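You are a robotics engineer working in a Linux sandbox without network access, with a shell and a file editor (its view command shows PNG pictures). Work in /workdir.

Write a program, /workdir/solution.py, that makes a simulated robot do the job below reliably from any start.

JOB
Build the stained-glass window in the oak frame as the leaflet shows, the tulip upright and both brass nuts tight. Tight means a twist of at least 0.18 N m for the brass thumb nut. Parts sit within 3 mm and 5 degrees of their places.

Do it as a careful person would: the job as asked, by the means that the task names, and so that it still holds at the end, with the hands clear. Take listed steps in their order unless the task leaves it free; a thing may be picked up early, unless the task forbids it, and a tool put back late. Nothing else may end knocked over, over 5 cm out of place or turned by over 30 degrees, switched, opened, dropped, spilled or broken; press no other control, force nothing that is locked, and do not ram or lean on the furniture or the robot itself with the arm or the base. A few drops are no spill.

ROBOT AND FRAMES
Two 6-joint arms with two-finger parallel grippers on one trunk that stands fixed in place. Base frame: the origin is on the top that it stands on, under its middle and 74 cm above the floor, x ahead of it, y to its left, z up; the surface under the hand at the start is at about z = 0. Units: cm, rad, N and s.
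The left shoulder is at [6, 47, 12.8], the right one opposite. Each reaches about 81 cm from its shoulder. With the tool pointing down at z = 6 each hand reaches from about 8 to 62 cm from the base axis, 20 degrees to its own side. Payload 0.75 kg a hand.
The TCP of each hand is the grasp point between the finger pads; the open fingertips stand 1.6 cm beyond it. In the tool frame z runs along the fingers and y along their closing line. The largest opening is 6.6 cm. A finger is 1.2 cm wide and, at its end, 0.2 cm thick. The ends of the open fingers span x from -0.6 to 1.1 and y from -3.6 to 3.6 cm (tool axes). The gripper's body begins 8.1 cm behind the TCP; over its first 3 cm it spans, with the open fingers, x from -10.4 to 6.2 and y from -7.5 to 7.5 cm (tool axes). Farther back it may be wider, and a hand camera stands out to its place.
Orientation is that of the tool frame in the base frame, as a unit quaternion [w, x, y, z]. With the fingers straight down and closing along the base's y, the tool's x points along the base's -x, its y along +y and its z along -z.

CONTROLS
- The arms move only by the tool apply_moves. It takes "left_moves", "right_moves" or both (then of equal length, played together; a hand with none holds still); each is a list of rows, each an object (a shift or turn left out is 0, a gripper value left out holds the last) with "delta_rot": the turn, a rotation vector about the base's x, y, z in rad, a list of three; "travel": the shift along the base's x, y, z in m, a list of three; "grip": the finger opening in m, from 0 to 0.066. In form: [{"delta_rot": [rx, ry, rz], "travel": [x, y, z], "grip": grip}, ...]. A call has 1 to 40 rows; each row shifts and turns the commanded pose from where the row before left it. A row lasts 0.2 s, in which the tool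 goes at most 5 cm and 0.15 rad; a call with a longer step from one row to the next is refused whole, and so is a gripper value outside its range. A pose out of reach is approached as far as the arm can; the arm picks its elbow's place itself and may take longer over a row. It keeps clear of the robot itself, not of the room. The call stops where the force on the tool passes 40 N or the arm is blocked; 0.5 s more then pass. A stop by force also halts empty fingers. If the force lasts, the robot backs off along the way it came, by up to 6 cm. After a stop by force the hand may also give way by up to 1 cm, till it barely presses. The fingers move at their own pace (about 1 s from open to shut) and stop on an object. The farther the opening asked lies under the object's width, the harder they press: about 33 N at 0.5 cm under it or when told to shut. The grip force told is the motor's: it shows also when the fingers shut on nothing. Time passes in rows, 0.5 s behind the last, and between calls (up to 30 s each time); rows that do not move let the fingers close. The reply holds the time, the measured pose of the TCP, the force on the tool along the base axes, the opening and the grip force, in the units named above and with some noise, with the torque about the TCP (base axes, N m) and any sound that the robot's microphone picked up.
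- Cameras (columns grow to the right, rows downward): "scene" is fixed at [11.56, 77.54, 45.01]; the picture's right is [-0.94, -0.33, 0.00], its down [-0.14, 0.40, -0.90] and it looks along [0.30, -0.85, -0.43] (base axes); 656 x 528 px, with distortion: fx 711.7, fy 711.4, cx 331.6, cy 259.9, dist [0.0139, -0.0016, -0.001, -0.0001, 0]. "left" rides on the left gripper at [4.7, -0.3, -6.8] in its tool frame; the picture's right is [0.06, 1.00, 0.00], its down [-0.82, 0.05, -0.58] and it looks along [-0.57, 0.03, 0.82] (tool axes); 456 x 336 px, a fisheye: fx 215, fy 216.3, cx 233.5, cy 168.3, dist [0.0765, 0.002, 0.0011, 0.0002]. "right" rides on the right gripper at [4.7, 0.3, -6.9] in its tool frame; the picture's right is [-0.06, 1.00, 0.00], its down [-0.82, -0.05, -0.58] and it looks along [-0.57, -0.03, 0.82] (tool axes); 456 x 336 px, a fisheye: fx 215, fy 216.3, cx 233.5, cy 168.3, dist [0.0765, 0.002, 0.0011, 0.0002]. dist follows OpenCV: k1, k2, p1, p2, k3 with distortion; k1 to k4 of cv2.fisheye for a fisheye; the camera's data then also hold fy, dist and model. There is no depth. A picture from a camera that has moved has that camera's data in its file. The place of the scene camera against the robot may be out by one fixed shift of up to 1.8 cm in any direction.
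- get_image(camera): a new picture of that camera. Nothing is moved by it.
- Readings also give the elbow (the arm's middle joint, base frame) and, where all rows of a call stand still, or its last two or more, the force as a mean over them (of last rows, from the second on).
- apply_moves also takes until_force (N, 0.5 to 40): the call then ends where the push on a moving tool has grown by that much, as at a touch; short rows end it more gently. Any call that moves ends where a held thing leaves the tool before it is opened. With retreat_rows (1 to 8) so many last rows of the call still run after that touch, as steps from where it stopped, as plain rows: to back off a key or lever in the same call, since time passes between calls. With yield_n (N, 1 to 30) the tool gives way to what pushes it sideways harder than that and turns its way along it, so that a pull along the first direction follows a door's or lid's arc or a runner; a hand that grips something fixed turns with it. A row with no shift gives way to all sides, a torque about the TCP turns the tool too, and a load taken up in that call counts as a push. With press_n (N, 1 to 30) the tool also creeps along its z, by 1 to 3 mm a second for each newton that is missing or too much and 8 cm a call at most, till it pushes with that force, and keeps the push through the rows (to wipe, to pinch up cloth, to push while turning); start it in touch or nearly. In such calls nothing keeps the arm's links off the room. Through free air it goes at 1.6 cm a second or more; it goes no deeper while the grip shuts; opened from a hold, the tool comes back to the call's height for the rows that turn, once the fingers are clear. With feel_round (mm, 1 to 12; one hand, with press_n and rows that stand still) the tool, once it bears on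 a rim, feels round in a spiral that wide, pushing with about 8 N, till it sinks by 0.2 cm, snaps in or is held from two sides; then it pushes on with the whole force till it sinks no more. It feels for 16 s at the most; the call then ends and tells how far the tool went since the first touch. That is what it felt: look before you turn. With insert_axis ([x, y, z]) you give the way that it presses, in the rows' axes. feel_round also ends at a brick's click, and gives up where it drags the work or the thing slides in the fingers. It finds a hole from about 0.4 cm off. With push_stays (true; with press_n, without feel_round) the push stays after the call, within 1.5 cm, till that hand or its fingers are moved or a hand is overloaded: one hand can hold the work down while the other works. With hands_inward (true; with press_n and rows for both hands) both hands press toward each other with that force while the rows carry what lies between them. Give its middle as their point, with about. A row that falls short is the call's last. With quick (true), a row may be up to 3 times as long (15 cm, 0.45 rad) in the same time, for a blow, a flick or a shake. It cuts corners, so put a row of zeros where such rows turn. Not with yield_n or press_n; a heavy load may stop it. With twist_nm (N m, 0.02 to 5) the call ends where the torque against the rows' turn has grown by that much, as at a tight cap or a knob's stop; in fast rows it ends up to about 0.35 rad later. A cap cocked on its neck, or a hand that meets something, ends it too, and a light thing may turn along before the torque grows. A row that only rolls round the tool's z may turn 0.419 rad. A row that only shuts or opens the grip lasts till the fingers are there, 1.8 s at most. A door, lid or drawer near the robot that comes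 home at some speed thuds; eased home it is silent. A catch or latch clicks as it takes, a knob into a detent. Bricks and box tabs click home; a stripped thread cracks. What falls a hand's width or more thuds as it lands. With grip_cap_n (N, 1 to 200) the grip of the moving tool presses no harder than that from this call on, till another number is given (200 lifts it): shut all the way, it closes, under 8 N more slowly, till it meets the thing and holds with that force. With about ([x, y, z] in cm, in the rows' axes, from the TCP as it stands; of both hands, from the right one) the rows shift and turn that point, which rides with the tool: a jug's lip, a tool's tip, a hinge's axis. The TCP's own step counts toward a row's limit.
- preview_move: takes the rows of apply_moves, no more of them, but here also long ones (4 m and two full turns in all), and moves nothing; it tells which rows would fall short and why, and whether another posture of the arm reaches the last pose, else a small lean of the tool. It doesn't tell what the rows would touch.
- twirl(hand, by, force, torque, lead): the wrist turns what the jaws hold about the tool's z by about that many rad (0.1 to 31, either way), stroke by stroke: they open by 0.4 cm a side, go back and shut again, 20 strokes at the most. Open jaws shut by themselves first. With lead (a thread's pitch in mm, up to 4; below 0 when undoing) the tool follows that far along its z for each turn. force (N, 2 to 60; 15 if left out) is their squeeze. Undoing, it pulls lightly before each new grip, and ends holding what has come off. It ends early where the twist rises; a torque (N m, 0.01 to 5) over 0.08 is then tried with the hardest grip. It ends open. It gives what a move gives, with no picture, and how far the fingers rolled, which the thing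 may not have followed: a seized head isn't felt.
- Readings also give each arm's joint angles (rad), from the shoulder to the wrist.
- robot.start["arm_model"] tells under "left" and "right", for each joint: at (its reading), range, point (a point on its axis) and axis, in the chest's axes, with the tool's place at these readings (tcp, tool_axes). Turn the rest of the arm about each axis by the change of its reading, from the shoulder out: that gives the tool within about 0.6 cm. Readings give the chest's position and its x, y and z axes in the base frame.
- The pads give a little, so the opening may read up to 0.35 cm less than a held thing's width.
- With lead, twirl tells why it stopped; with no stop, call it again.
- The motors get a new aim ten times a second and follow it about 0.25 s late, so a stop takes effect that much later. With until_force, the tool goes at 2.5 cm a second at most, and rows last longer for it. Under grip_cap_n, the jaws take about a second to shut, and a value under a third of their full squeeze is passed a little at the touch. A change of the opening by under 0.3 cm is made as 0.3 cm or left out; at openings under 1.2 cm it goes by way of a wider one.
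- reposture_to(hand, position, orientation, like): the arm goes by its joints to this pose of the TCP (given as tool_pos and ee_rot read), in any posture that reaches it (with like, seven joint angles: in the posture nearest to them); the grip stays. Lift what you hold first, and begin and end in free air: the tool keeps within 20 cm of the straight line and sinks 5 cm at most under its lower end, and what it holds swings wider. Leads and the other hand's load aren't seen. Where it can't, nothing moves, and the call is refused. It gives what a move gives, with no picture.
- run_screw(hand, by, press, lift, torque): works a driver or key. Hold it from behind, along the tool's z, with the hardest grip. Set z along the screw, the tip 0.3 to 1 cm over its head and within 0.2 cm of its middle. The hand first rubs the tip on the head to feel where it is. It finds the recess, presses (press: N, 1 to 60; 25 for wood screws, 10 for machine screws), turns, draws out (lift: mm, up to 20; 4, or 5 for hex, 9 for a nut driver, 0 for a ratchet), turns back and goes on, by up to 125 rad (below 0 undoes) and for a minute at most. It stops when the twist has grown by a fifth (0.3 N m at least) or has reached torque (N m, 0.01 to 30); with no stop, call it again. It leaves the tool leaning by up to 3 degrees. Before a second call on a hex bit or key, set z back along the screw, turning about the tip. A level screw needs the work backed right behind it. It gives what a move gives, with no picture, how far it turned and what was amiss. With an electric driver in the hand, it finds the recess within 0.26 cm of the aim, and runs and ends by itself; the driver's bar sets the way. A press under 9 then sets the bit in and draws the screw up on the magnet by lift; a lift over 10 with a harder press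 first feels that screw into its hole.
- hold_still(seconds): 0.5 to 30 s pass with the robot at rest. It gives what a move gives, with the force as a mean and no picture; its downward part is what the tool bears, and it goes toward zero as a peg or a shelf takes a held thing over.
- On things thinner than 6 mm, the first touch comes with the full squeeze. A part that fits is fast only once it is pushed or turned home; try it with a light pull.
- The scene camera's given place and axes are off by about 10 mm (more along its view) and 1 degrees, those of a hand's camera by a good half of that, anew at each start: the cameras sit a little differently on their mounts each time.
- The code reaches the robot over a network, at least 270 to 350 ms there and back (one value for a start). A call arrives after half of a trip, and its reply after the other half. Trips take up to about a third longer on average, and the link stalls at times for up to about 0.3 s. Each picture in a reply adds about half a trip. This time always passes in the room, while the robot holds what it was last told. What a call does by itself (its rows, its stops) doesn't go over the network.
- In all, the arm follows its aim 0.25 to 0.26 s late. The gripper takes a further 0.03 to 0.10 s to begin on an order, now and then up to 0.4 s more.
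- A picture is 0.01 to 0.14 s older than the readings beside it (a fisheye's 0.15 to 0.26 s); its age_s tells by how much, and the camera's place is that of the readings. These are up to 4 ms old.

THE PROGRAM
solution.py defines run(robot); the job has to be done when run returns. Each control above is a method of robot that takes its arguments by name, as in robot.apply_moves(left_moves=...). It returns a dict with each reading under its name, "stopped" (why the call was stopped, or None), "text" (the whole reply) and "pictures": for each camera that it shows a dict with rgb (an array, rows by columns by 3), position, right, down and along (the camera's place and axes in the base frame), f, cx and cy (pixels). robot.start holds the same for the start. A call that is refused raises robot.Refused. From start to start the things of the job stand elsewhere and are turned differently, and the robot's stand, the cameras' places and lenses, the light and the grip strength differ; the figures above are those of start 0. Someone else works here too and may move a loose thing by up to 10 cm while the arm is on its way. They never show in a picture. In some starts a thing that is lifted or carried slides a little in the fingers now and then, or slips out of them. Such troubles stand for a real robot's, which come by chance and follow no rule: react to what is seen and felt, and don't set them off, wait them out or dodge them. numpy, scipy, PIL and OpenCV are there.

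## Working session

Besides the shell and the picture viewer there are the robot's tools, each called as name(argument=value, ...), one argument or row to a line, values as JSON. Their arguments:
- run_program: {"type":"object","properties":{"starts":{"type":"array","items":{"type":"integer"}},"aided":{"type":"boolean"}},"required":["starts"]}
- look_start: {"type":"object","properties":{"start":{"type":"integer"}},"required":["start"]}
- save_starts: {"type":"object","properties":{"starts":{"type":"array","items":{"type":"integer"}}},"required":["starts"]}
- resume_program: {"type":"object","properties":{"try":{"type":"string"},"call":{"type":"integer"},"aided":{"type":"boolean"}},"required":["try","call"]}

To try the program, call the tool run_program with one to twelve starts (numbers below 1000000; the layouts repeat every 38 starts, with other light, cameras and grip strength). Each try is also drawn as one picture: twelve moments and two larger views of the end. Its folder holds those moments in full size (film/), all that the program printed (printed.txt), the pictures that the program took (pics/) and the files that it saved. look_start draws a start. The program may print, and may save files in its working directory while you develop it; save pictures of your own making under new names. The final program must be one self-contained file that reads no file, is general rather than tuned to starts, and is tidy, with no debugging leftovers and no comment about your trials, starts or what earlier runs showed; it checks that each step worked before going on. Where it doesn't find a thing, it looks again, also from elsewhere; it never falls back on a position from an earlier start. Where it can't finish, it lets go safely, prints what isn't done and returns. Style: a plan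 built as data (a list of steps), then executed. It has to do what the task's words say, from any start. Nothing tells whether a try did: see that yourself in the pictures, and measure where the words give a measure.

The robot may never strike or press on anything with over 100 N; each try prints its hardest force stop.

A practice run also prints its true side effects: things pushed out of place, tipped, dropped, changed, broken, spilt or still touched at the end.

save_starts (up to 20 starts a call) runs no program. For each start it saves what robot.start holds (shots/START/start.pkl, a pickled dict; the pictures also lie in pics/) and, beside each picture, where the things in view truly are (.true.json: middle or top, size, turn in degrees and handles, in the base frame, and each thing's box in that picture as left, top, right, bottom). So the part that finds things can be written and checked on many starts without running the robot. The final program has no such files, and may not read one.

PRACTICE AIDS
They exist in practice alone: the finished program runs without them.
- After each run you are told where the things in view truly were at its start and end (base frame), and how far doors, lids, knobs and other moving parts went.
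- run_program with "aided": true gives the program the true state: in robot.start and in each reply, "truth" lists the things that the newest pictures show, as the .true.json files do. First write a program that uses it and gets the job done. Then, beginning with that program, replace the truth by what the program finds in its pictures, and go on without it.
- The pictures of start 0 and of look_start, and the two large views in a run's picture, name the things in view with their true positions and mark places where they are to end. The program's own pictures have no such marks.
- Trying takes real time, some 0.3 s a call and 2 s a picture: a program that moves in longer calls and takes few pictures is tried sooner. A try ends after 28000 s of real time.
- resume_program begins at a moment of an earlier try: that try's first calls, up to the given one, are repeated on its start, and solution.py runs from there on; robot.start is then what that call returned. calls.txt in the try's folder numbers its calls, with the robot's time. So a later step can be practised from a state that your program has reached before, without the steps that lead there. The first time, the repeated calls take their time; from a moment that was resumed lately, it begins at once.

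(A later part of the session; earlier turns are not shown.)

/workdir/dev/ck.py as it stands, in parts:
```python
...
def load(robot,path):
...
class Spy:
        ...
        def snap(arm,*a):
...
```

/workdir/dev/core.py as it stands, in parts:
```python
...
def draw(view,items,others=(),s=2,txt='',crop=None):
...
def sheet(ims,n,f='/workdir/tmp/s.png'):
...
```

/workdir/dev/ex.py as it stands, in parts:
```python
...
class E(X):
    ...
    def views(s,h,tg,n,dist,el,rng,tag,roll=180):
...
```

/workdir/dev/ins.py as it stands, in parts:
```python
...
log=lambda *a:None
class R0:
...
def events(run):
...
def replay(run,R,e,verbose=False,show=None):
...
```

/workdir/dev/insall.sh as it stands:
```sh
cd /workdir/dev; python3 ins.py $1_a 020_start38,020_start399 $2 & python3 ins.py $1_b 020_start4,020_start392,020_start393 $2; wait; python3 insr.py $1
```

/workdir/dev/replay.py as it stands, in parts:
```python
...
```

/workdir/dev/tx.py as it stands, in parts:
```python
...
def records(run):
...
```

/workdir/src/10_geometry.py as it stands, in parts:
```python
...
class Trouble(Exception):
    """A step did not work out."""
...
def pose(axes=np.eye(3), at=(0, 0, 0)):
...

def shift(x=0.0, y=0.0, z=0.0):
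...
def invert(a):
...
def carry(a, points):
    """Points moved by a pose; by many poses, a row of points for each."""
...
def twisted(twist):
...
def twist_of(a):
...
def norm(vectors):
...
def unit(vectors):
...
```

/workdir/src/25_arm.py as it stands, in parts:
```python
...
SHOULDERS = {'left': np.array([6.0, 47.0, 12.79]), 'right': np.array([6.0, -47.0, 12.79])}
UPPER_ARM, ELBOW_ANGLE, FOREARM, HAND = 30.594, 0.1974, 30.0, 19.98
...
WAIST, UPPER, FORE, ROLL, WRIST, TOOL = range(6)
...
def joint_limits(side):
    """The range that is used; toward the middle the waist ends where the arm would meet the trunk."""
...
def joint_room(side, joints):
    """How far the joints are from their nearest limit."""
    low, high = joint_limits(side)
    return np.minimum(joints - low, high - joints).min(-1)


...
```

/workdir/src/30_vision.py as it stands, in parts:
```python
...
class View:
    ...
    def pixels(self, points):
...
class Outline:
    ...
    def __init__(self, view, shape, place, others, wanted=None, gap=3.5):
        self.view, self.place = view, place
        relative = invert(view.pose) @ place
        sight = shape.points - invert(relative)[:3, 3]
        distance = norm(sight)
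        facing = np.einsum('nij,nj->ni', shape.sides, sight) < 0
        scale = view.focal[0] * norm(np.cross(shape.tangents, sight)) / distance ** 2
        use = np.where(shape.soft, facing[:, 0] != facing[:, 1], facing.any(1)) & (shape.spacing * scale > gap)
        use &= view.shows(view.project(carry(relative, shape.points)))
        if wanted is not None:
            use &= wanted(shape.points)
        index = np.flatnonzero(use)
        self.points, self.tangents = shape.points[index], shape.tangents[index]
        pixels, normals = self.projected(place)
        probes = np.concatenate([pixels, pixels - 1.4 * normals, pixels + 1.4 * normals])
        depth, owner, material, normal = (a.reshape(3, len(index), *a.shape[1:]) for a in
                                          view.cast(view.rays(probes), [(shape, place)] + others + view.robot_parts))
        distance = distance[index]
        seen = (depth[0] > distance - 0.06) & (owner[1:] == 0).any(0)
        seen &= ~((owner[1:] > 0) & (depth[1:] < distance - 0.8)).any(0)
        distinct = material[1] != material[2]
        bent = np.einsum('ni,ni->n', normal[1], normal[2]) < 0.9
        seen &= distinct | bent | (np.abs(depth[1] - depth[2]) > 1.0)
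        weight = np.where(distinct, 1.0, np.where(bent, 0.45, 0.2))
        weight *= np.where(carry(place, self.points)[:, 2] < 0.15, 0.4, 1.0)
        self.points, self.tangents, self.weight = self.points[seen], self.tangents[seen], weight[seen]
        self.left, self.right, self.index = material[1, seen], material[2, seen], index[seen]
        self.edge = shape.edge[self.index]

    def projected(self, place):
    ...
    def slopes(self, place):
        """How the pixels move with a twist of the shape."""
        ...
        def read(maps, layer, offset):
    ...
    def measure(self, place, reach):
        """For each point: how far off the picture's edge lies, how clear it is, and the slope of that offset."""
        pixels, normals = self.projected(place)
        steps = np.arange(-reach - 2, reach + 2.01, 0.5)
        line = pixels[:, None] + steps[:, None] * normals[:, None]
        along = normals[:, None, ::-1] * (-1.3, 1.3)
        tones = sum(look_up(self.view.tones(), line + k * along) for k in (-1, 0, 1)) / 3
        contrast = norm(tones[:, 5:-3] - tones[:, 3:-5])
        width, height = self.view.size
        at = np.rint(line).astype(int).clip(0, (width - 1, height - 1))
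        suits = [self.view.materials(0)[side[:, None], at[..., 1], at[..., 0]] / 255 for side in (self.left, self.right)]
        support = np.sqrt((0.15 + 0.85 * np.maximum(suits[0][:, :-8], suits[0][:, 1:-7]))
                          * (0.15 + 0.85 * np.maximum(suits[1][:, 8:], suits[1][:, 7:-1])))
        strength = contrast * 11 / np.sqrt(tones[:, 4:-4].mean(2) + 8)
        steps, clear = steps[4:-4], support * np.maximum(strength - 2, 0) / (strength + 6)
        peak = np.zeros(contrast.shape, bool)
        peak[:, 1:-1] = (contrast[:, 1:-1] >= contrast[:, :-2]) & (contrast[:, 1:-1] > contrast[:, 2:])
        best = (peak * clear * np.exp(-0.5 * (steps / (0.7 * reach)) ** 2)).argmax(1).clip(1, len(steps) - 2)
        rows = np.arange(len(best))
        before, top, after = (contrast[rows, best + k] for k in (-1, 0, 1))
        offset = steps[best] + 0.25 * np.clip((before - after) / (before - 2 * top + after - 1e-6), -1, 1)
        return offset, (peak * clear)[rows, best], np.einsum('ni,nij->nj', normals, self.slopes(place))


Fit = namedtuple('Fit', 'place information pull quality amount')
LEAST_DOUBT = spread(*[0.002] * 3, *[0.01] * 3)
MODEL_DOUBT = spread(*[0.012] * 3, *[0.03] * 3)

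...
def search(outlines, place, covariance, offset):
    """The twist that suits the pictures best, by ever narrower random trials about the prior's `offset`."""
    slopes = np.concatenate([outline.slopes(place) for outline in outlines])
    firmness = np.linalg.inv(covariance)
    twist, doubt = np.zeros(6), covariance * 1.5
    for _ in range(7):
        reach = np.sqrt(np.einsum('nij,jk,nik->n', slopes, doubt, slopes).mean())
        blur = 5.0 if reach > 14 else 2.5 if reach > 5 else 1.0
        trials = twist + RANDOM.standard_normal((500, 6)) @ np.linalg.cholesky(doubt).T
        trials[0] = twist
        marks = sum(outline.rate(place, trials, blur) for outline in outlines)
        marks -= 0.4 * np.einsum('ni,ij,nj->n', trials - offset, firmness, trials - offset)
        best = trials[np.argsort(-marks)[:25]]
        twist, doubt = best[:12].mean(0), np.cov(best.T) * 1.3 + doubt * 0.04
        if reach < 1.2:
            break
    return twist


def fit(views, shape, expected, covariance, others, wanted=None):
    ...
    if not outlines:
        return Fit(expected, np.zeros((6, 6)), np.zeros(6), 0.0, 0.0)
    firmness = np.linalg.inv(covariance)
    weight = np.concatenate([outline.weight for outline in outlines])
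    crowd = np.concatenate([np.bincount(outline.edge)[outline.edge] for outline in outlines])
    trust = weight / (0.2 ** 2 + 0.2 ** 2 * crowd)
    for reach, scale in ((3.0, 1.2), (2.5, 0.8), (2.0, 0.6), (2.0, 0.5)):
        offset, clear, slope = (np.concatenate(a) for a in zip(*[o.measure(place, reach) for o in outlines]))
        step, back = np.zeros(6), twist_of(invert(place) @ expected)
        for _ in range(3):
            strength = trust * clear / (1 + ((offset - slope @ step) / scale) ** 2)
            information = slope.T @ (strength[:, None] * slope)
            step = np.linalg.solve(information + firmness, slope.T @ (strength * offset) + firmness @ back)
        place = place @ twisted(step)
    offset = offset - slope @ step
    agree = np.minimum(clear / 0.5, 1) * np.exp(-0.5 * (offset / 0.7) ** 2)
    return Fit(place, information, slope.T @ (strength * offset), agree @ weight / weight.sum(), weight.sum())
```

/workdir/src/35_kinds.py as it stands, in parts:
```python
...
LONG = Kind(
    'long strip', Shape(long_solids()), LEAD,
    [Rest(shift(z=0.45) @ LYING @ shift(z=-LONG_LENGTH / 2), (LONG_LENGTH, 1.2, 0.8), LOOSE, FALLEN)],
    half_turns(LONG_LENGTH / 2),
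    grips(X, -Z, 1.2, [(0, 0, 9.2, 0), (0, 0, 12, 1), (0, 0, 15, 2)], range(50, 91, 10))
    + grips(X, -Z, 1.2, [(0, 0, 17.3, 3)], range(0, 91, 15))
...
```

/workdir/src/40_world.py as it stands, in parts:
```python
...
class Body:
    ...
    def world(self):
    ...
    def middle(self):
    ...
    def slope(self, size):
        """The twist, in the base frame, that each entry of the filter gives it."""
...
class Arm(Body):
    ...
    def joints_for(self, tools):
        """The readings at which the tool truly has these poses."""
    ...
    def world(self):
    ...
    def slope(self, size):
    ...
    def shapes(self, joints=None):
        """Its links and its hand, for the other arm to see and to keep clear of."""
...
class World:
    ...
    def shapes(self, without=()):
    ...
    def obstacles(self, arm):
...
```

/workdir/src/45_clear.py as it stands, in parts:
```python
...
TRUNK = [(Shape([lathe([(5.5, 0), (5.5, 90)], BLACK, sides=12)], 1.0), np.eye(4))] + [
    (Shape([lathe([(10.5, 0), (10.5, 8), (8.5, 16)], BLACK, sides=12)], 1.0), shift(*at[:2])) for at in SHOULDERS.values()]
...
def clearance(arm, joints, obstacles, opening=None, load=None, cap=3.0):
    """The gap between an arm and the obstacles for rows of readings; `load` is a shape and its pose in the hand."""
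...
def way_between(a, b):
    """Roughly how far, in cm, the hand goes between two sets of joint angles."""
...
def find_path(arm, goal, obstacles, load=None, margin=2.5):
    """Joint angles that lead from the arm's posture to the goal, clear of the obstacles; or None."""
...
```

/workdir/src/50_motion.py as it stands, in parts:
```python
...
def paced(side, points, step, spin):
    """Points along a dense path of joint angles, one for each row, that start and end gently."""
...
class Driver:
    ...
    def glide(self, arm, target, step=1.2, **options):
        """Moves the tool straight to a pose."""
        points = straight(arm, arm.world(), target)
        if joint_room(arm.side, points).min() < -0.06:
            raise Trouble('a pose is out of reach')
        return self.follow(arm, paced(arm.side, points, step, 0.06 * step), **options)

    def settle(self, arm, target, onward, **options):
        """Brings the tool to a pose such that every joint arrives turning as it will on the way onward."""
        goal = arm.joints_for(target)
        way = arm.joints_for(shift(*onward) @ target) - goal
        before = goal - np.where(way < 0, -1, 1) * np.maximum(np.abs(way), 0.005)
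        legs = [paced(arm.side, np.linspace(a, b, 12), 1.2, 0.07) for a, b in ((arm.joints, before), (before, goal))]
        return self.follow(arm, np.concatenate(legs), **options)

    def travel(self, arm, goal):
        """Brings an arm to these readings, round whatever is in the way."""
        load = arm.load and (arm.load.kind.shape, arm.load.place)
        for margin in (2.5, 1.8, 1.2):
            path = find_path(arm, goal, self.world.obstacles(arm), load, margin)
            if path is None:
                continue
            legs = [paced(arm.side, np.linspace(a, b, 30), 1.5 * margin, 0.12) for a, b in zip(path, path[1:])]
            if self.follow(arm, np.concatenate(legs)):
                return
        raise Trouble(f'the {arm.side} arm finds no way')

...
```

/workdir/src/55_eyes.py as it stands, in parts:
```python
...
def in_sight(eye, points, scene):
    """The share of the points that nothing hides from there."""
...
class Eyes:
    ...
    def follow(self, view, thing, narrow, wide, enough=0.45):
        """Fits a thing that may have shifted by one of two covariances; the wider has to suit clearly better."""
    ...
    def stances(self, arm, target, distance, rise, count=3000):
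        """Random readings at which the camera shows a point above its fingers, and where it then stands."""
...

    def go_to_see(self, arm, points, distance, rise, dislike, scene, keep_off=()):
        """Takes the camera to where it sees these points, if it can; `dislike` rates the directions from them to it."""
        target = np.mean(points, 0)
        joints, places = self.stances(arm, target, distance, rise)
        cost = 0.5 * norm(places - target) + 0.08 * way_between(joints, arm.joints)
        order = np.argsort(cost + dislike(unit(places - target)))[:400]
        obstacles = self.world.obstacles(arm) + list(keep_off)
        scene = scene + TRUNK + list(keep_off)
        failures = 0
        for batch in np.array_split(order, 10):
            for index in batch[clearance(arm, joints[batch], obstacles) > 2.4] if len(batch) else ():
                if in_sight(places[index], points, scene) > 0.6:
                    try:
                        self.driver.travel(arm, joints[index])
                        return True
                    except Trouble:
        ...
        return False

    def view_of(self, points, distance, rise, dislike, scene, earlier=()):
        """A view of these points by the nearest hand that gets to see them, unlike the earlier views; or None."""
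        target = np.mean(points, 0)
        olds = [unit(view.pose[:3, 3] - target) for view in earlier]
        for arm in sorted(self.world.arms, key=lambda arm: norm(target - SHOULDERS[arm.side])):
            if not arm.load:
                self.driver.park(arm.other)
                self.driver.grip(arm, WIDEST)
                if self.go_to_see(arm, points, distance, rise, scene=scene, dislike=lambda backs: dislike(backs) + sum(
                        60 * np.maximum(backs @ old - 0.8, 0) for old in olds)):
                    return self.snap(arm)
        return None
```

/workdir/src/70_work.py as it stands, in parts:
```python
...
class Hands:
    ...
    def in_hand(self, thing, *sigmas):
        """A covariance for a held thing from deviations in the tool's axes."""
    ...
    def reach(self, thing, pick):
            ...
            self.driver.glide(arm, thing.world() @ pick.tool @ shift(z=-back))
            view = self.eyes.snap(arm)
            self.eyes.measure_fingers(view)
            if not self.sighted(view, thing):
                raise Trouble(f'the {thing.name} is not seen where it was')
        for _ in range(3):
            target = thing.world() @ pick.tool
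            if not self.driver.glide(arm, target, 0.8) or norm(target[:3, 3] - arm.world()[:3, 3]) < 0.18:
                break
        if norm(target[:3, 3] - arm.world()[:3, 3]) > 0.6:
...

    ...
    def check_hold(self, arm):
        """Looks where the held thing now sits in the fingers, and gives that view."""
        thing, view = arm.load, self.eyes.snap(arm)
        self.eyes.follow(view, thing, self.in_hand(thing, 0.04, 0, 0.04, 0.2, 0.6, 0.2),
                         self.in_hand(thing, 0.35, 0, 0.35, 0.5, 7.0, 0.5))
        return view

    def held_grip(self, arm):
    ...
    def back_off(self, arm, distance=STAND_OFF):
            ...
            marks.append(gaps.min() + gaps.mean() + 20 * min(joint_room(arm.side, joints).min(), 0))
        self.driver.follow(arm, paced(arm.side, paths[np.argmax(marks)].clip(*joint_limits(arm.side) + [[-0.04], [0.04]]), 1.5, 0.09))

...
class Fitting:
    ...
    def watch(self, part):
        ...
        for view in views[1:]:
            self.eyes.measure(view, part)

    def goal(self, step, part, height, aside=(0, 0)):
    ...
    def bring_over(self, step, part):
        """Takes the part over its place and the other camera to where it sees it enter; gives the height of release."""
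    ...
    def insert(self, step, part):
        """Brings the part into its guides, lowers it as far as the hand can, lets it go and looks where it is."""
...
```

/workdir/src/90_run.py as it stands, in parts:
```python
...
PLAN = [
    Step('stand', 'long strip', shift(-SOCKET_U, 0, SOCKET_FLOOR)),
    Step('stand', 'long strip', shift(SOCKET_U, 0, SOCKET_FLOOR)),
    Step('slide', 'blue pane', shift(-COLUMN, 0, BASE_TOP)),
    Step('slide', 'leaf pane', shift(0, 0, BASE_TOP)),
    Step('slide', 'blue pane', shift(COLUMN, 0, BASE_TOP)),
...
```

```bash
cd /workdir && python3 - <<'E'
import re
def sub(f,a,b,n=1):
    s=open(f).read();assert s.count(a)>=1,(f,a);open(f,'w').write(s.replace(a,b) if n==0 else s.replace(a,b,n))
f='src/30_vision.py'
sub(f,"""        self.edge = shape.edge[self.index]
""","""        self.edge, self.outward = shape.edge[self.index], 1.0 * (owner[1, seen] == 0) - (owner[2, seen] == 0)
""")
sub(f,'''how clear it is, and the slope of that offset."""''','''how clear it is, and the slopes of that offset.

        The last of the seven slopes is for a picture that shows the whole outline a little too wide or too narrow.
        """''')
sub(f,"return offset, (peak * clear)[rows, best], np.einsum('ni,nij->nj', normals, self.slopes(place))",
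 "return offset, (peak * clear)[rows, best], np.c_[np.einsum('ni,nij->nj', normals, self.slopes(place)), self.outward]")
sub(f,"""    firmness = np.linalg.inv(covariance)
    weight = np""","""    firmness = block_diag(np.linalg.inv(covariance), 1 / BLEED ** 2)
    weight = np""")
sub(f,"step, back = np.zeros(6), twist_of(invert(place) @ expected)","step, back = np.zeros(7), np.r_[twist_of(invert(place) @ expected), 0]")
sub(f,"place = place @ twisted(step)\n","place = place @ twisted(step[:6])\n")
sub(f,"""    return Fit(place, information, slope.T @ (strength * offset), agree""","""    information = information[:6, :6] - np.outer(information[6, :6], information[6, :6]) / (information + firmness)[6, 6]
    return Fit(place, information, slope.T[:6] @ (strength * offset), agree""")
sub(f,"MODEL_DOUBT = ","BLEED = float(os.environ.get('BLEED',0.4))\nMODEL_DOUBT = ")
open('dev/sub.py','w').write('''def sub(f,a,b,n=1):
    f='/workdir/'+f;s=open(f).read();assert s.count(a)>=1,(f,a);assert n==0 or s.count(a)==1,('many',f,a);open(f,'w').write(s.replace(a,b))
''')
E
bash dev/insall.sh bleed
python3 - <<'E'
import sys;sys.path.insert(0,'/workdir/dev');from sub import sub
f='src/70_work.py'
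sub(f,'''        thing, view = arm.load, self.eyes.snap(arm)
        self.eyes.follow(view, thing, self.in_hand(thing, 0.04, 0, 0.04, 0.2, 0.6, 0.2),
                         self.in_hand(thing, 0.35, 0, 0.35, 0.5, 7.0, 0.5))
        return view
''','''        view = self.eyes.snap(arm)
        self.see_held(view, arm.load)
        return view

    def see_held(self, view, thing):
        self.eyes.follow(view, thing, self.in_hand(thing, 0.04, 0, 0.04, 0.2, 0.6, 0.2),
                         self.in_hand(thing, 0.35, 0, 0.35, 0.5, 7.0, 0.5))
''')
sub(f,"            self.eyes.measure(view, part)\n","            self.hands.see_held(view, part)\n")
E
bash dev/insall.sh wide
```

```text
bleed
  long strip   obs 1 n 24 rms [0.17 0.14 0.01] tilt rms 0.61 bad [('380', 1, 116, 0.62, 0.08), ('383', 1, 110, -0.07, 0.25), ('384', 1, 55, 0.4, -0.49)]
  pane         obs 1 n 46 rms [0.07 0.06 0.02] tilt rms 0.55 bad []
  pane         obs 0 n 14 rms [0.08 0.09 0.01] tilt rms 0.68 bad []
  short strip  obs 1 n  6 rms [0.09 0.11 0.04] tilt rms 7.24 bad []
  short strip  obs 0 n 23 rms [0.06 0.11 0.02] tilt rms 4.90 bad [('392', 6, 10, 0.0, -0.26)]
  top rail     obs 1 n  9 rms [0.06 0.09 0.06] tilt rms 0.71 bad []
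  brass nut    obs 1 n  7 rms [0.06 0.09 0.  ] tilt rms 1.04 bad []
  brass nut    obs 0 n  2 rms [0.16 0.04 0.  ] tilt rms 0.60 bad [('399', 13, 35, 0.22, -0.02)]
wide
  long strip   obs 1 n 24 rms [0.14 0.14 0.01] tilt rms 0.51 bad [('380', 1, 116, 0.39, 0.08), ('383', 1, 110, -0.07, 0.25), ('384', 1, 55, 0.4, -0.54)]
  pane         obs 1 n 46 rms [0.06 0.06 0.03] tilt rms 0.45 bad []
  pane         obs 0 n 14 rms [0.07 0.09 0.01] tilt rms 0.70 bad []
  short strip  obs 1 n  6 rms [0.1  0.11 0.04] tilt rms 7.25 bad []
  short strip  obs 0 n 23 rms [0.06 0.11 0.02] tilt rms 5.04 bad [('392', 6, 10, 0.0, -0.26)]
  top rail     obs 1 n  9 rms [0.06 0.08 0.09] tilt rms 1.37 bad []
  brass nut    obs 1 n  7 rms [0.05 0.09 0.  ] tilt rms 0.96 bad []
  brass nut    obs 0 n  2 rms [0.16 0.05 0.  ] tilt rms 0.60 bad [('399', 13, 35, 0.23, -0.02)]
```

```bash
cd /workdir/dev && cat > insv.py <<'E'
from ins import *
run=sys.argv[1];R=records(run)
for e in events(run):
    if e['k']==int(sys.argv[2]):
        S=[];print(replay(run,R,e,True,S));break
ix=[int(a) for a in sys.argv[3:]] or [0,1,-2,-1]
sheet([S[i] for i in ix],2)
E
python3 insv.py 020_start383 1
```

```text
   74 [0.01 0.2  4.53 0.01 0.19 4.51] [ 0.66  0.87 -0.66] 1 [ 0.49  0.3  -0.08]
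   77 [ 0.02 -0.06  2.9   0.02 -0.06  2.9 ] [ 0.73 -0.01 -0.16] 0 [ 0.43  0.32 -0.09]
   94 [ 0.01 -0.21  3.31  0.01 -0.22  3.31] [ 0.2   0.07 -0.53] 0 [ 0.5   0.32 -0.09]
   117 [-0.   -0.13  3.12 -0.   -0.15  3.11] [ 0.1   0.32 -0.8 ] 1 [ 0.42  0.36 -0.08]
   137 [-0.14 -0.17  3.07 -0.14 -0.2   3.06] [-0.05  0.58 -1.07] 1 [ 0.52  0.37 -0.13]
   159 [-0.03 -0.12  2.97 -0.03 -0.15  2.96] [ 0.16  0.26 -1.09] 1 [ 0.41  0.34 -0.13]
   182 [-0.07 -0.1   2.95 -0.07 -0.14  2.95] [-0.01  0.11 -1.5 ] 0 [ 0.46  0.28 -0.14]
(array([[-0.07,  0.26,  1.23],
       [-0.07,  0.23,  1.23]]), 7, [np.float64(-0.11168429897224108), np.float64(-0.74143880881376), np.float64(-0.23212190535813423), np.float64(0.6511892998243842), np.float64(0.40438622910942434), np.float64(0.6775276178066607), np.float64(-0.13028964778696053)], 'long strip')
```

View /workdir/tmp/s.png

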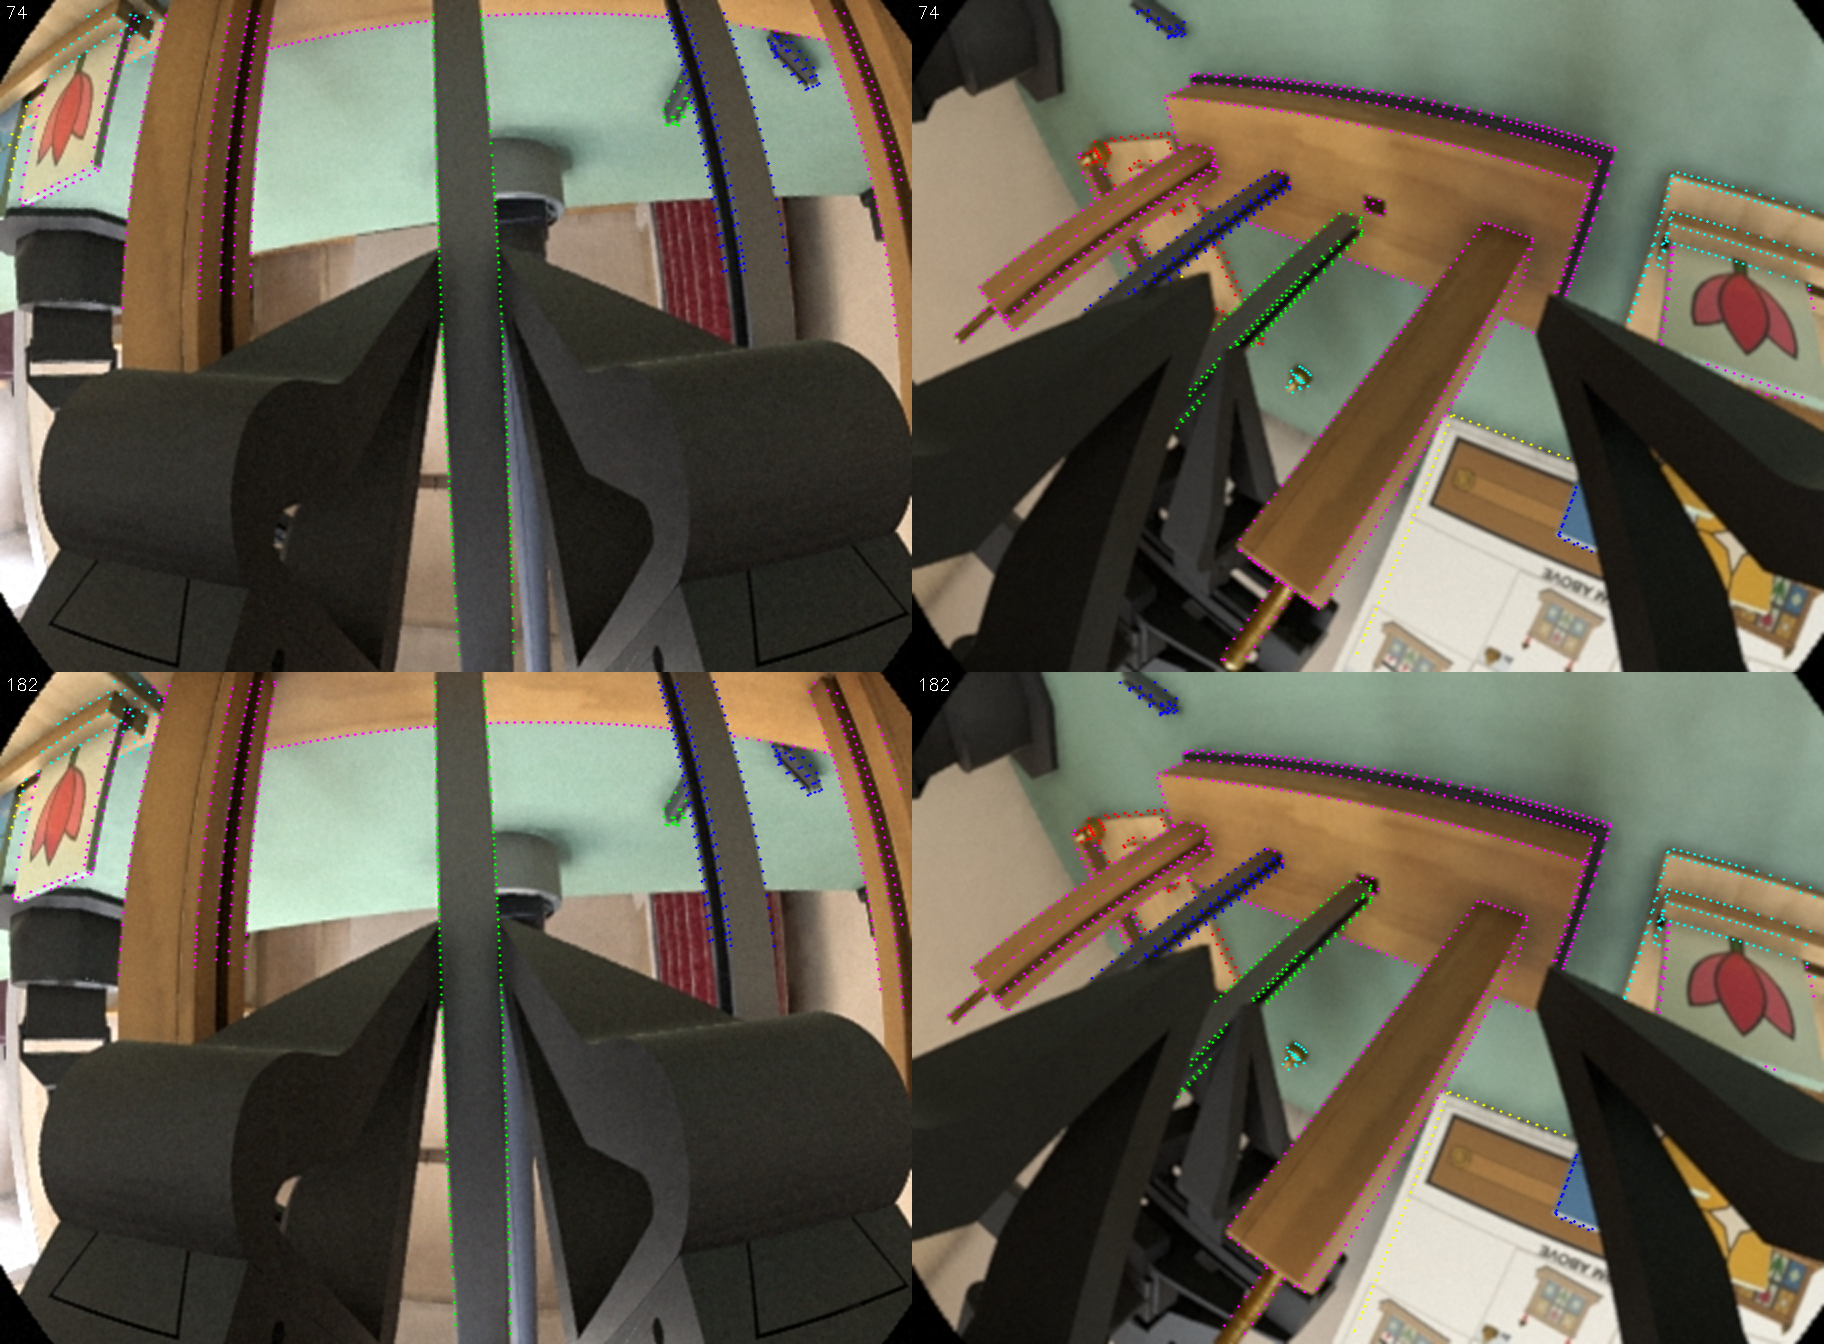

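```bash
cd /workdir/dev && cat > insz.py <<'E'
from ins import *
import ins
ims=[]
for a in sys.argv[1:]:
    run,k,idx=a.split(':');run='020_start'+run if '_' not in run else run;R=records(run);V=[]
    def d(v,items,s=2,txt=''):
        part=[x.load for x in (v.arm,v.arm.other) if x.load][0];c=v.pixels(carry(part.world(),np.array([0,0,2.5 if part.kind is LONG else 0])))
        cr=(c[0],c[1],70,70);return draw(v,[],s=6,crop=cr,txt=a),draw(v,items,s=6,crop=cr)
    ins.draw=d
    for e in events(run):
        if e['k']==int(k): replay(run,R,e,False,V);break
    ims+=V[int(idx)]
sheet(ims,4)
E
python3 insz.py 383:1:3 392:0:3 380:1:3 384:1:3 406:1:3 413:1:3
```

```text
(no output)
```

View /workdir/tmp/s.png

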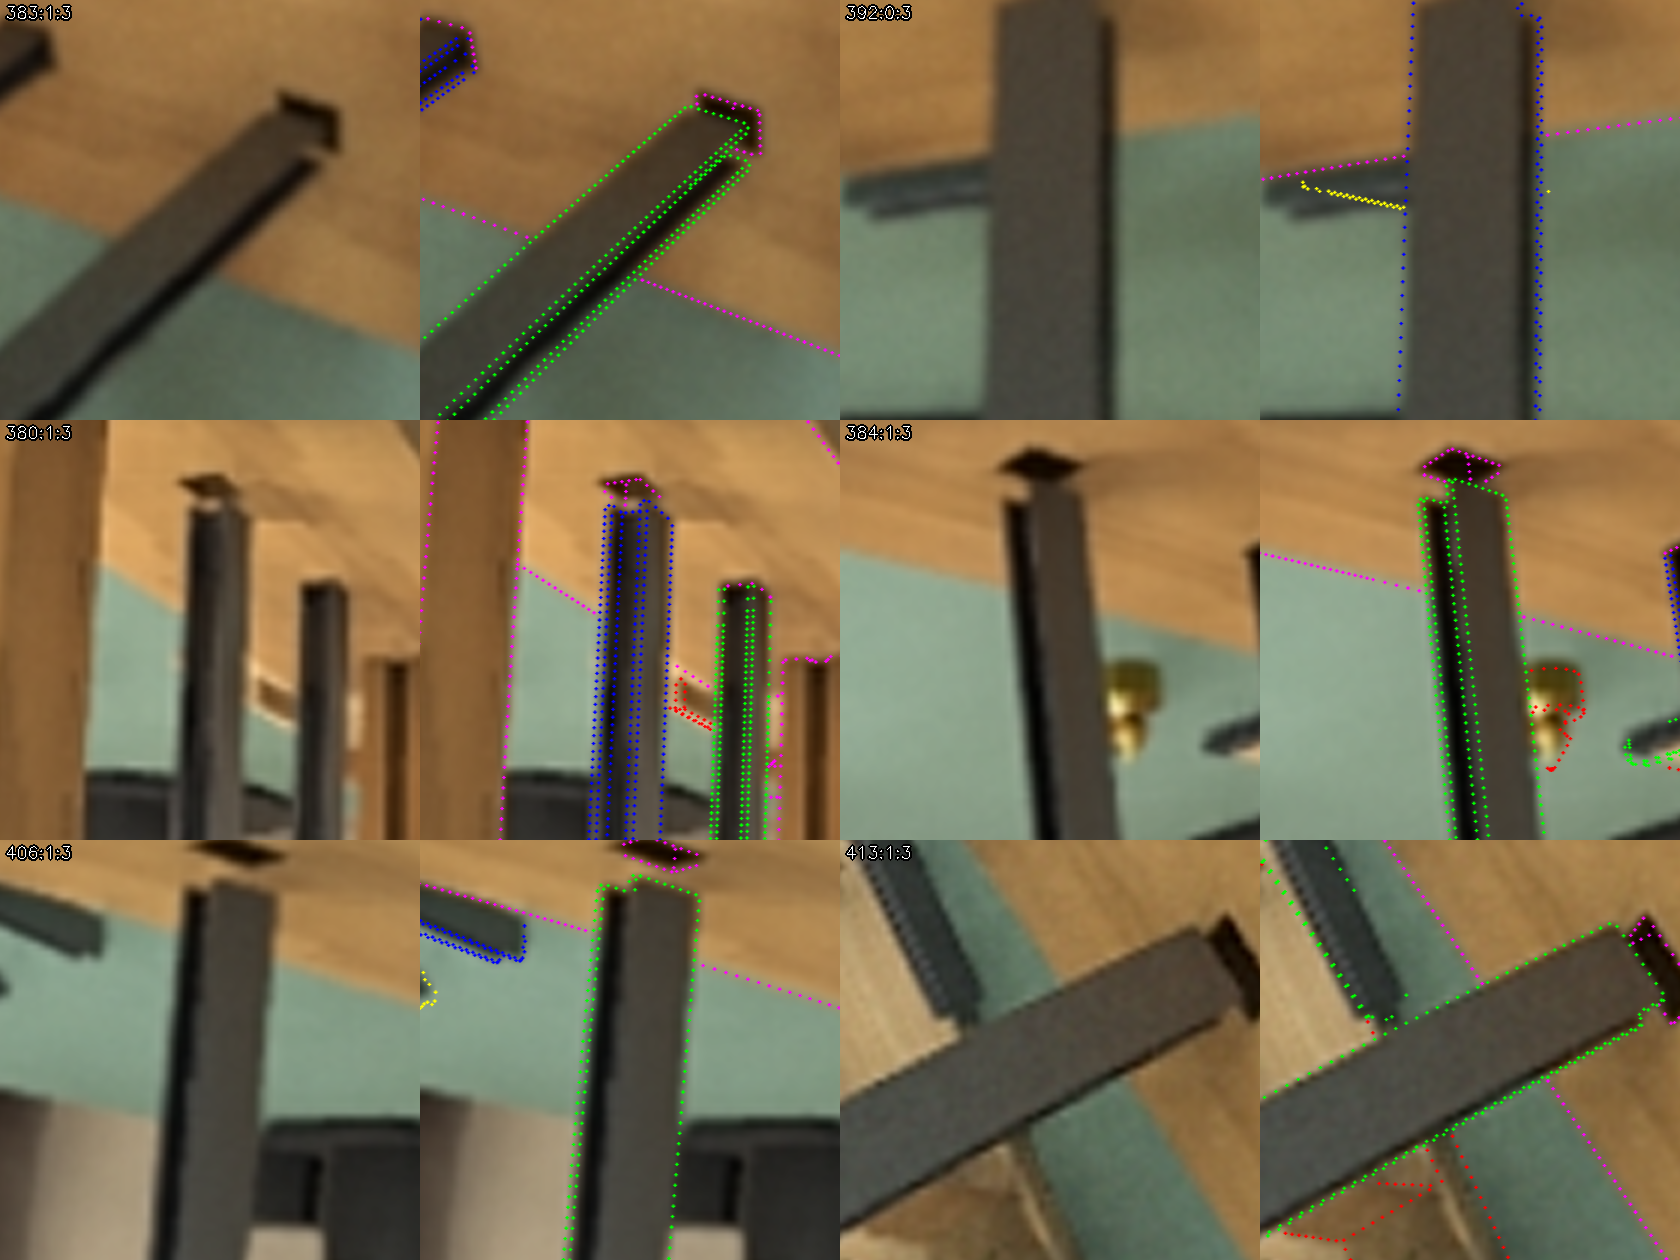

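```bash
cd /workdir/dev && cat > obs.py <<'E'
from ins import *
for d in sorted(glob.glob('/workdir/runs/020*')):
    run=os.path.basename(d);L=open(d+'/log.txt').read()
    ks=[(int(m[1]),int(m[2])) for m in re.finditer(r"CK (\d+) \((\d+), 'held'\)(?:(?!CK ).)*? over \d+ release \S+ watch False",L,re.S)]
    for ck,k in ks[:4]:
        B,_=load(R0(None),f'{d}/ck_{ck}.pkl');W,F,E,D=B.world,B.fitting,B.eyes,B.driver
        step=PLAN[k];arm=[a for a in W.arms if a.load][0];part=arm.load
        def travel(a,goal):
            if a is not arm and way_between(goal,a.joints)>0 and getattr(D,'real',0):
                if find_path(a,goal,W.obstacles(a),None,1.8) is None: print('nopath',end=' ');raise Trouble('x')
            a.joints=goal
        D.travel=travel;D.grip=lambda a,o:(setattr(a,'opening',o),setattr(D,'real',1));F.watch=lambda *p:None
        if len(sys.argv)>1:
          def gts(a,points,distance,rise,dislike,scene,keep_off=()):
            target=np.mean(points,0);J,P=E.stances(a,target,distance,rise);c=clearance(a,J,W.obstacles(a)+list(keep_off)) if len(J) else np.zeros(0)
            s=np.array([in_sight(p,points,scene+TRUNK+list(keep_off)) for p in P[c>2.4]]);s2=np.array([in_sight(p,points,scene+TRUNK+a.other.shapes()) for p in P[c>2.4]])
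            print('reach',len(J),'clear',(c>2.4).sum(),'sight',(s>.6).sum(),(s2>.6).sum(),end=' ')
          E.go_to_see=gts
        t=time.time();F.bring_over(step,part);print(run[-3:],k,arm.side,part.middle(),F.watching,'%.1f'%(time.time()-t),norm(arm.other.camera.world()[:3,3]-part.middle()).round())
E
python3 obs.py 1
```

```text
reach 417 clear 184 sight 0 126 380 5 right [36.35 -6.56 21.88] None 0.4 55.0
reach 410 clear 149 sight 0 84 380 7 left [36.69  6.3  21.88] None 0.3 54.0
reach 567 clear 269 sight 1 206 383 2 left [ 24.05 -10.72  25.09] None 0.5 35.0
reach 367 clear 207 sight 0 153 383 5 right [ 24.05 -10.74  21.89] None 0.4 57.0
reach 499 clear 245 sight 0 168 383 6 right [24.92 -4.32 21.89] None 0.4 51.0
reach 560 clear 289 sight 0 151 383 7 right [25.82  2.01 21.88] None 0.5 45.0
reach 460 clear 182 sight 0 182 386 2 right [21.76 -5.05 25.08] None 0.3 51.0
reach 524 clear 258 sight 0 257 386 3 right [27.92 -3.13 25.08] None 0.5 49.0
reach 529 clear 257 sight 0 257 386 4 right [34.02 -1.18 25.08] None 0.5 48.0
reach 488 clear 207 sight 0 179 386 5 right [21.73 -5.25 21.88] None 0.4 52.0
reach 220 clear 111 sight 0 111 389 2 right [ 50.21 -18.07  25.08] None 0.2 69.0
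reach 433 clear 206 sight 0 204 392 3 right [20.2  -5.29 25.08] None 0.4 51.0
reach 459 clear 232 sight 0 193 392 6 right [20.19 -5.32 21.88] None 0.4 52.0
reach 439 clear 225 sight 0 193 392 6 right [20.2  -5.29 21.88] None 0.4 52.0
reach 456 clear 201 sight 0 165 392 6 right [20.2  -5.28 21.88] None 0.4 52.0
reach 435 clear 264 sight 0 261 393 3 right [34.87 -5.45 25.08] None 0.4 52.0
reach 309 clear 200 sight 1 200 399 2 right [ 36.45 -14.01  25.09] None 0.3 61.0
reach 293 clear 149 sight 0 135 399 5 right [ 36.38 -14.08  21.89] None 0.3 62.0
reach 334 clear 154 sight 0 145 399 6 right [ 42.68 -12.36  21.89] None 0.3 62.0
reach 335 clear 149 sight 0 139 399 7 right [ 48.88 -10.72  21.89] None 0.3 63.0
reach 393 clear 201 sight 0 200 401 2 right [12.9  -8.5  25.08] None 0.3 55.0
reach 420 clear 206 sight 0 206 401 4 right [25.8  -9.12 25.09] None 0.4 55.0
reach 334 clear 179 sight 0 150 401 5 right [12.88 -8.55 21.88] None 0.3 56.0
reach 397 clear 207 sight 0 189 401 6 right [19.32 -8.82 21.88] None 0.4 56.0
reach 461 clear 191 sight 0 117 406 7 left [36.81  6.57 21.88] None 0.4 54.0
reach 678 clear 326 sight 3 236 406 8 left [38.57 -6.18 25.08] None 0.5 42.0
reach 437 clear 200 sight 0 198 411 3 right [24.54 -6.16 25.08] None 0.4 51.0
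reach 414 clear 200 sight 0 177 411 5 right [31.03 -6.6  21.88] None 0.4 53.0
reach 438 clear 212 sight 0 190 411 6 right [24.57 -6.24 21.88] None 0.4 52.0
reach 449 clear 228 sight 0 205 411 6 right [24.63 -6.22 21.88] None 0.4 52.0
reach 413 clear 184 sight 0 182 413 2 right [22.65 -6.38 25.08] None 0.3 52.0
reach 461 clear 233 sight 0 233 413 3 right [28.56 -3.78 25.08] None 0.4 49.0
reach 525 clear 240 sight 0 239 413 4 right [34.43 -1.16 25.08] None 0.4 48.0
reach 422 clear 233 sight 0 199 413 5 right [22.66 -6.42 21.88] None 0.4 53.0
```

```bash
cd /workdir && python3 - <<'E'
import sys;sys.path.insert(0,'/workdir/dev');from sub import sub
sub('src/30_vision.py',"BLEED = float(os.environ.get('BLEED',0.4))\n","BLEED = 0.4\n")
# elbow room in cm
f='src/25_arm.py'
sub(f,'''    """How far the joints are from their nearest limit."""
    low, high = joint_limits(side)
    return np.minimum(joints - low, high - joints).min(-1)
''','''    """How far the joints are from their nearest limit; for the stretching elbow, 12 cm of reach count as a rad."""
    low, high = joint_limits(side)
    spare = (UPPER_ARM + FOREARM) * (np.cos((low[FORE] - ELBOW_ANGLE) / 2) - np.cos((joints[..., FORE] - ELBOW_ANGLE) / 2))
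    room = np.minimum(joints - low, high - joints)
    room[..., FORE] = np.minimum(spare / 12, high[FORE] - joints[..., FORE])
    return room.min(-1)


def within_limits(side, joints):
    low, high = joint_limits(side)
    return joints.clip(low - 0.03, high + 0.03)
''')
f='src/50_motion.py'
sub(f,"return self.follow(arm, paced(arm.side, points, step, 0.06 * step), **options)","return self.follow(arm, paced(arm.side, within_limits(arm.side, points), step, 0.06 * step), **options)")
sub(f,"        goal = arm.joints_for(target)\n        way = arm.joints_for(shift(*onward) @ target) - goal\n",
"""        goal = arm.joints_for(target)
        way = arm.joints_for(shift(*onward) @ target) - goal
        if joint_room(arm.side, goal) < -0.03 or np.abs(goal - arm.joints).max() > 1.0:
            raise Trouble('a pose is out of reach')
""")
sub(f,"path = find_path(arm, goal, self","path = find_path(arm, within_limits(arm.side, goal), self")
f='src/55_eyes.py'
sub(f,"scene = scene + TRUNK + list(keep_off)","scene = scene + TRUNK + arm.other.shapes()")
sub(f,'''    def go_to_see(self, arm, points, distance, rise, dislike, scene, keep_off=()):
        """Takes the camera to where it sees these points, if it can; `dislike` rates the directions from them to it."""
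        target = np.mean(points, 0)
        joints, places = self.stances(arm, target, distance, rise)
        cost = 0.5 * norm(places - target) + 0.08 * way_between(joints, arm.joints)
        order = np.argsort(cost + dislike(unit(places - target)))[:400]
''','''    def go_to_see(self, arm, points, distance, rise, dislike, scene, earlier=(), keep_off=()):
        """Takes the camera to where it sees these points, if it can, and otherwise than in the earlier views.

        `dislike` rates the directions from the points to the camera.
        """
        target = np.mean(points, 0)
        joints, places = self.stances(arm, target, distance, rise)
        backs = unit(places - target)
        cost = 0.5 * norm(places - target) + 0.08 * way_between(joints, arm.joints) + dislike(backs)
        cost += sum(30 * np.maximum(backs @ unit(view.pose[:3, 3] - target) - 0.6, 0) for view in earlier)
        order = np.argsort(cost)[:600]
''')
sub(f,'''        """A view of these points by the nearest hand that gets to see them, unlike the earlier views; or None."""
        target = np.mean(points, 0)
        olds = [unit(view.pose[:3, 3] - target) for view in earlier]
        for arm in sorted(self.world.arms, key=lambda arm: norm(target - SHOULDERS[arm.side])):
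''','''        """A view of these points by the nearest hand that gets to see them; or None."""
        for arm in sorted(self.world.arms, key=lambda arm: norm(np.mean(points, 0) - SHOULDERS[arm.side])):
''')
sub(f,'''                if self.go_to_see(arm, points, distance, rise, scene=scene, dislike=lambda backs: dislike(backs) + sum(
                        60 * np.maximum(backs @ old - 0.8, 0) for old in olds)):
''','''                if self.go_to_see(arm, points, distance, rise, dislike, scene, earlier):
''')
f='src/70_work.py'
sub(f,"paths[np.argmax(marks)].clip(*joint_limits(arm.side) + [[-0.04], [0.04]]), 1.5, 0.09))","within_limits(arm.side, paths[np.argmax(marks)]), 1.5, 0.09))")
E
cat dev/lay3.py dev/lay2.py; python3 - <<'E'
import sys;sys.path.insert(0,'/workdir/dev')
from tx import records
for i,(n,k,r) in enumerate(records('020_start380')):
    if 'twist_nm' in k:
        s=[a for a in k if a.endswith('_moves')][0].split('_')[0]
        print(i,len(k[s+'_moves']),r[s+'_wrist_torque'],p[s+'_grip_width'],r[s+'_grip_width'],(r['stopped'] or '')[:30])
    if n!='get_image':p=r
E
```

```text
"""dry run of the planner over a layout"""
from lay2 import *
PASS=pickle.load(open('passes.pkl','rb')) if os.path.exists('passes.pkl') else {}
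def dry(i,verbose=False,frame=None):
    W,S=world_of(i);P=Planner(W);P.passes=PASS;out=[];t0=time.process_time();C=np.zeros((6,6))
    if frame is not None: S.frame.place=frame(S.frame.place)
    for k,step in enumerate(PLAN):
        seat=seat_of(step,S.frame);c=[t for t in W.things if t.name==step.part and not t.built and t.known()]
        O=P.outlook(c[0],seat);th=c[0];tag='';tot=0
        if not np.isfinite(min(o.min() for o in O.values())): tag='NOSEAT'
        else:
          for n in range(8):
            if not isinstance(th.parent,Arm):
                t2,pk=P.choose(c,O)
                if pk is None: tag+='NOPICK(%.0f,%.0f)'%tuple(th.middle()[:2]);break
                th=t2;c=[th];arm,held=pk.arm,pk.grip;tw=twist_of(invert(pk.tool)@held.tool)
                if norm(tw[3:])>.01: tag+='a'
                if held.width==6: tag+='e'
                if n==0: tot=pk.cost
                arm.joints=arm.joints_for(shift(z=3)@th.world()@held.tool);W.reset(th,arm,invert(held.tool),C)
            own,_,rel=P.placings(th,seat,arm,[held])[0];pk,m=P.takeover(th,arm,held,O,own);pl=P.stopover(th,arm,held,O,pk.cost if pk else own)
            if pl is not None: tag+='p';W.reset(th,None,pl,C)
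            elif pk: tag+='h';arm.joints=m;pl=th.world();arm,held=pk.arm,pk.grip;arm.joints=arm.joints_for(pl@held.tool);W.reset(th,arm,invert(held.tool),C)
            else:
                if not np.isfinite(own): tag+='STUCK'
                elif rel>7.5: tag+='d%.1f'%rel
                if np.isfinite(own): tot-=rel+6*(rel>7.5)
                break
          else: tag+='LOOP'
        W.reset(th,S.frame,step.place,C)
        if step.action=='screw':
            try:
                pk,a=P.stroke(th,seat)
                if a<3: tag+='s%d/%d'%(a/DEG,np.arccos(-pk.tool[2,2])/DEG)
            except Trouble: tag+='NOTURN'
        th.built=True
        if tot>14: tag+='$%d'%tot
        if tag: out.append(f'{k}{step.part[0].upper()}:'+tag)
    F=S.frame.world();print(i,'F(%.0f,%.0f;%.0f)'%(*F[:2,3],np.arctan2(F[1,0],F[0,0])/DEG%180),' '.join(out),'%.0fs'%(time.process_time()-t0),flush=True)
if __name__=='__main__':
    for i in map(int,sys.argv[1:]): dry(i)
    pickle.dump(PASS,open('passes.pkl','wb'))
"""a world built from the truth of a layout, for planner tests"""
from core import *
def tpose(t,dz=0): return shift(*t['centre'])@turn(Z,t['yaw']*DEG)@shift(z=dz)
def world_of(i):
    st=pickle.load(open(f'/workdir/shots/{i}/start.pkl','rb'));W=World(st);d=pickle.load(open(f'/workdir/dev/worlds/{i}.pkl','rb'));T=d['truth'];S=Survey(W,None,None);g=lambda n:[t for t in T if t['name']==n];C=np.zeros((6,6))
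    W.reset(S.frame,None,tpose(g('oak frame')[0],-11),C)
    t=g('tulip pane')[0];W.reset(S.rack,None,tpose(t,-4.6)@shift(-4.3,8.5) if not g('pane rack') else tpose(g('pane rack')[0],-1),C)
    for p in S.panes: p.name=min([t for t in T if t['name'].endswith('pane')],key=lambda t:norm(p.middle()-t['centre']))['name']
    W.reset(S.board,None,tpose(g('strip board')[0],-1.9),C)
    W.reset(S.leaflet,None,tpose(g('window leaflet')[0],-13.3) if g('window leaflet') else d['leaflet'],C)
    W.room=room_shapes(*((-60,72) if i==36 else d['room'][:2]),S.rack.middle()[1]+20)
    for ts,n in zip(S.loose,('top rail','brass thumb nut','short lead strip')):
        for th,t in zip(ts,g(n)):
            P=tpose(t)
            if t['tilt']>19: P=P@turn(X,t['tilt']*DEG)
            W.reset(th,None,P@shift(z={'top rail':-.45,'brass thumb nut':-1.5}.get(n,0)),C)
    return W,S
def seat_of(step,frame): return Fitting.seat(namedtuple('B','frame')(frame),step)
657 29 [0.31, 0.02, 0.0] 2.31 2.31 
661 29 [-0.21, 0.16, 0.07] 2.35 2.35 
666 29 [-0.21, 0.16, 0.06] 2.31 2.31 
670 29 [-0.17, 0.21, -0.01] 2.35 2.35 
674 29 [0.02, -0.06, 0.02] 2.35 2.35 
679 29 [-0.27, 0.21, 0.04] 2.31 2.31 
683 29 [-0.25, 0.25, 0.03] 2.35 2.35 
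687 29 [-0.19, 0.05, 0.0] 2.35 2.35 
692 29 [-0.24, 0.29, 0.02] 2.31 2.31 
696 29 [0.09, 0.19, 0.01] 2.35 2.35 
700 29 [0.21, -0.02, 0.04] 2.35 2.35 
705 29 [-0.32, 0.21, 0.16] 2.35 2.35 
709 29 [0.13, -0.08, 0.01] 2.35 2.35 stopped in row 5 (right hand):
713 29 [0.22, -0.09, -0.13] 2.48 2.35 stopped in row 6 (right hand):
760 29 [0.25, 0.06, 0.07] 2.31 2.31 
764 29 [0.15, 0.23, 0.02] 2.31 2.31 
769 29 [0.07, 0.11, 0.01] 2.35 2.35 
773 29 [-0.15, -0.02, 0.07] 2.31 2.31 
777 29 [0.19, 0.29, 0.0] 2.31 2.31 
782 29 [-0.12, 0.04, 0.03] 2.35 2.35 
786 29 [-0.14, -0.07, 0.02] 2.31 2.31 
790 29 [0.16, 0.33, -0.01] 2.31 2.31 
795 29 [0.05, 0.37, -0.02] 2.35 2.31 
799 29 [0.22, 0.11, 0.01] 2.35 2.35 
803 29 [0.06, 0.16, 0.01] 2.35 2.35 
808 29 [0.01, 0.07, 0.06] 2.35 2.35 
812 29 [-0.06, -0.02, -0.18] 2.35 2.35 stopped in row 5 (left hand): 
816 29 [-0.05, -0.21, -0.07] 2.48 2.35 stopped in row 7 (left hand): 
```

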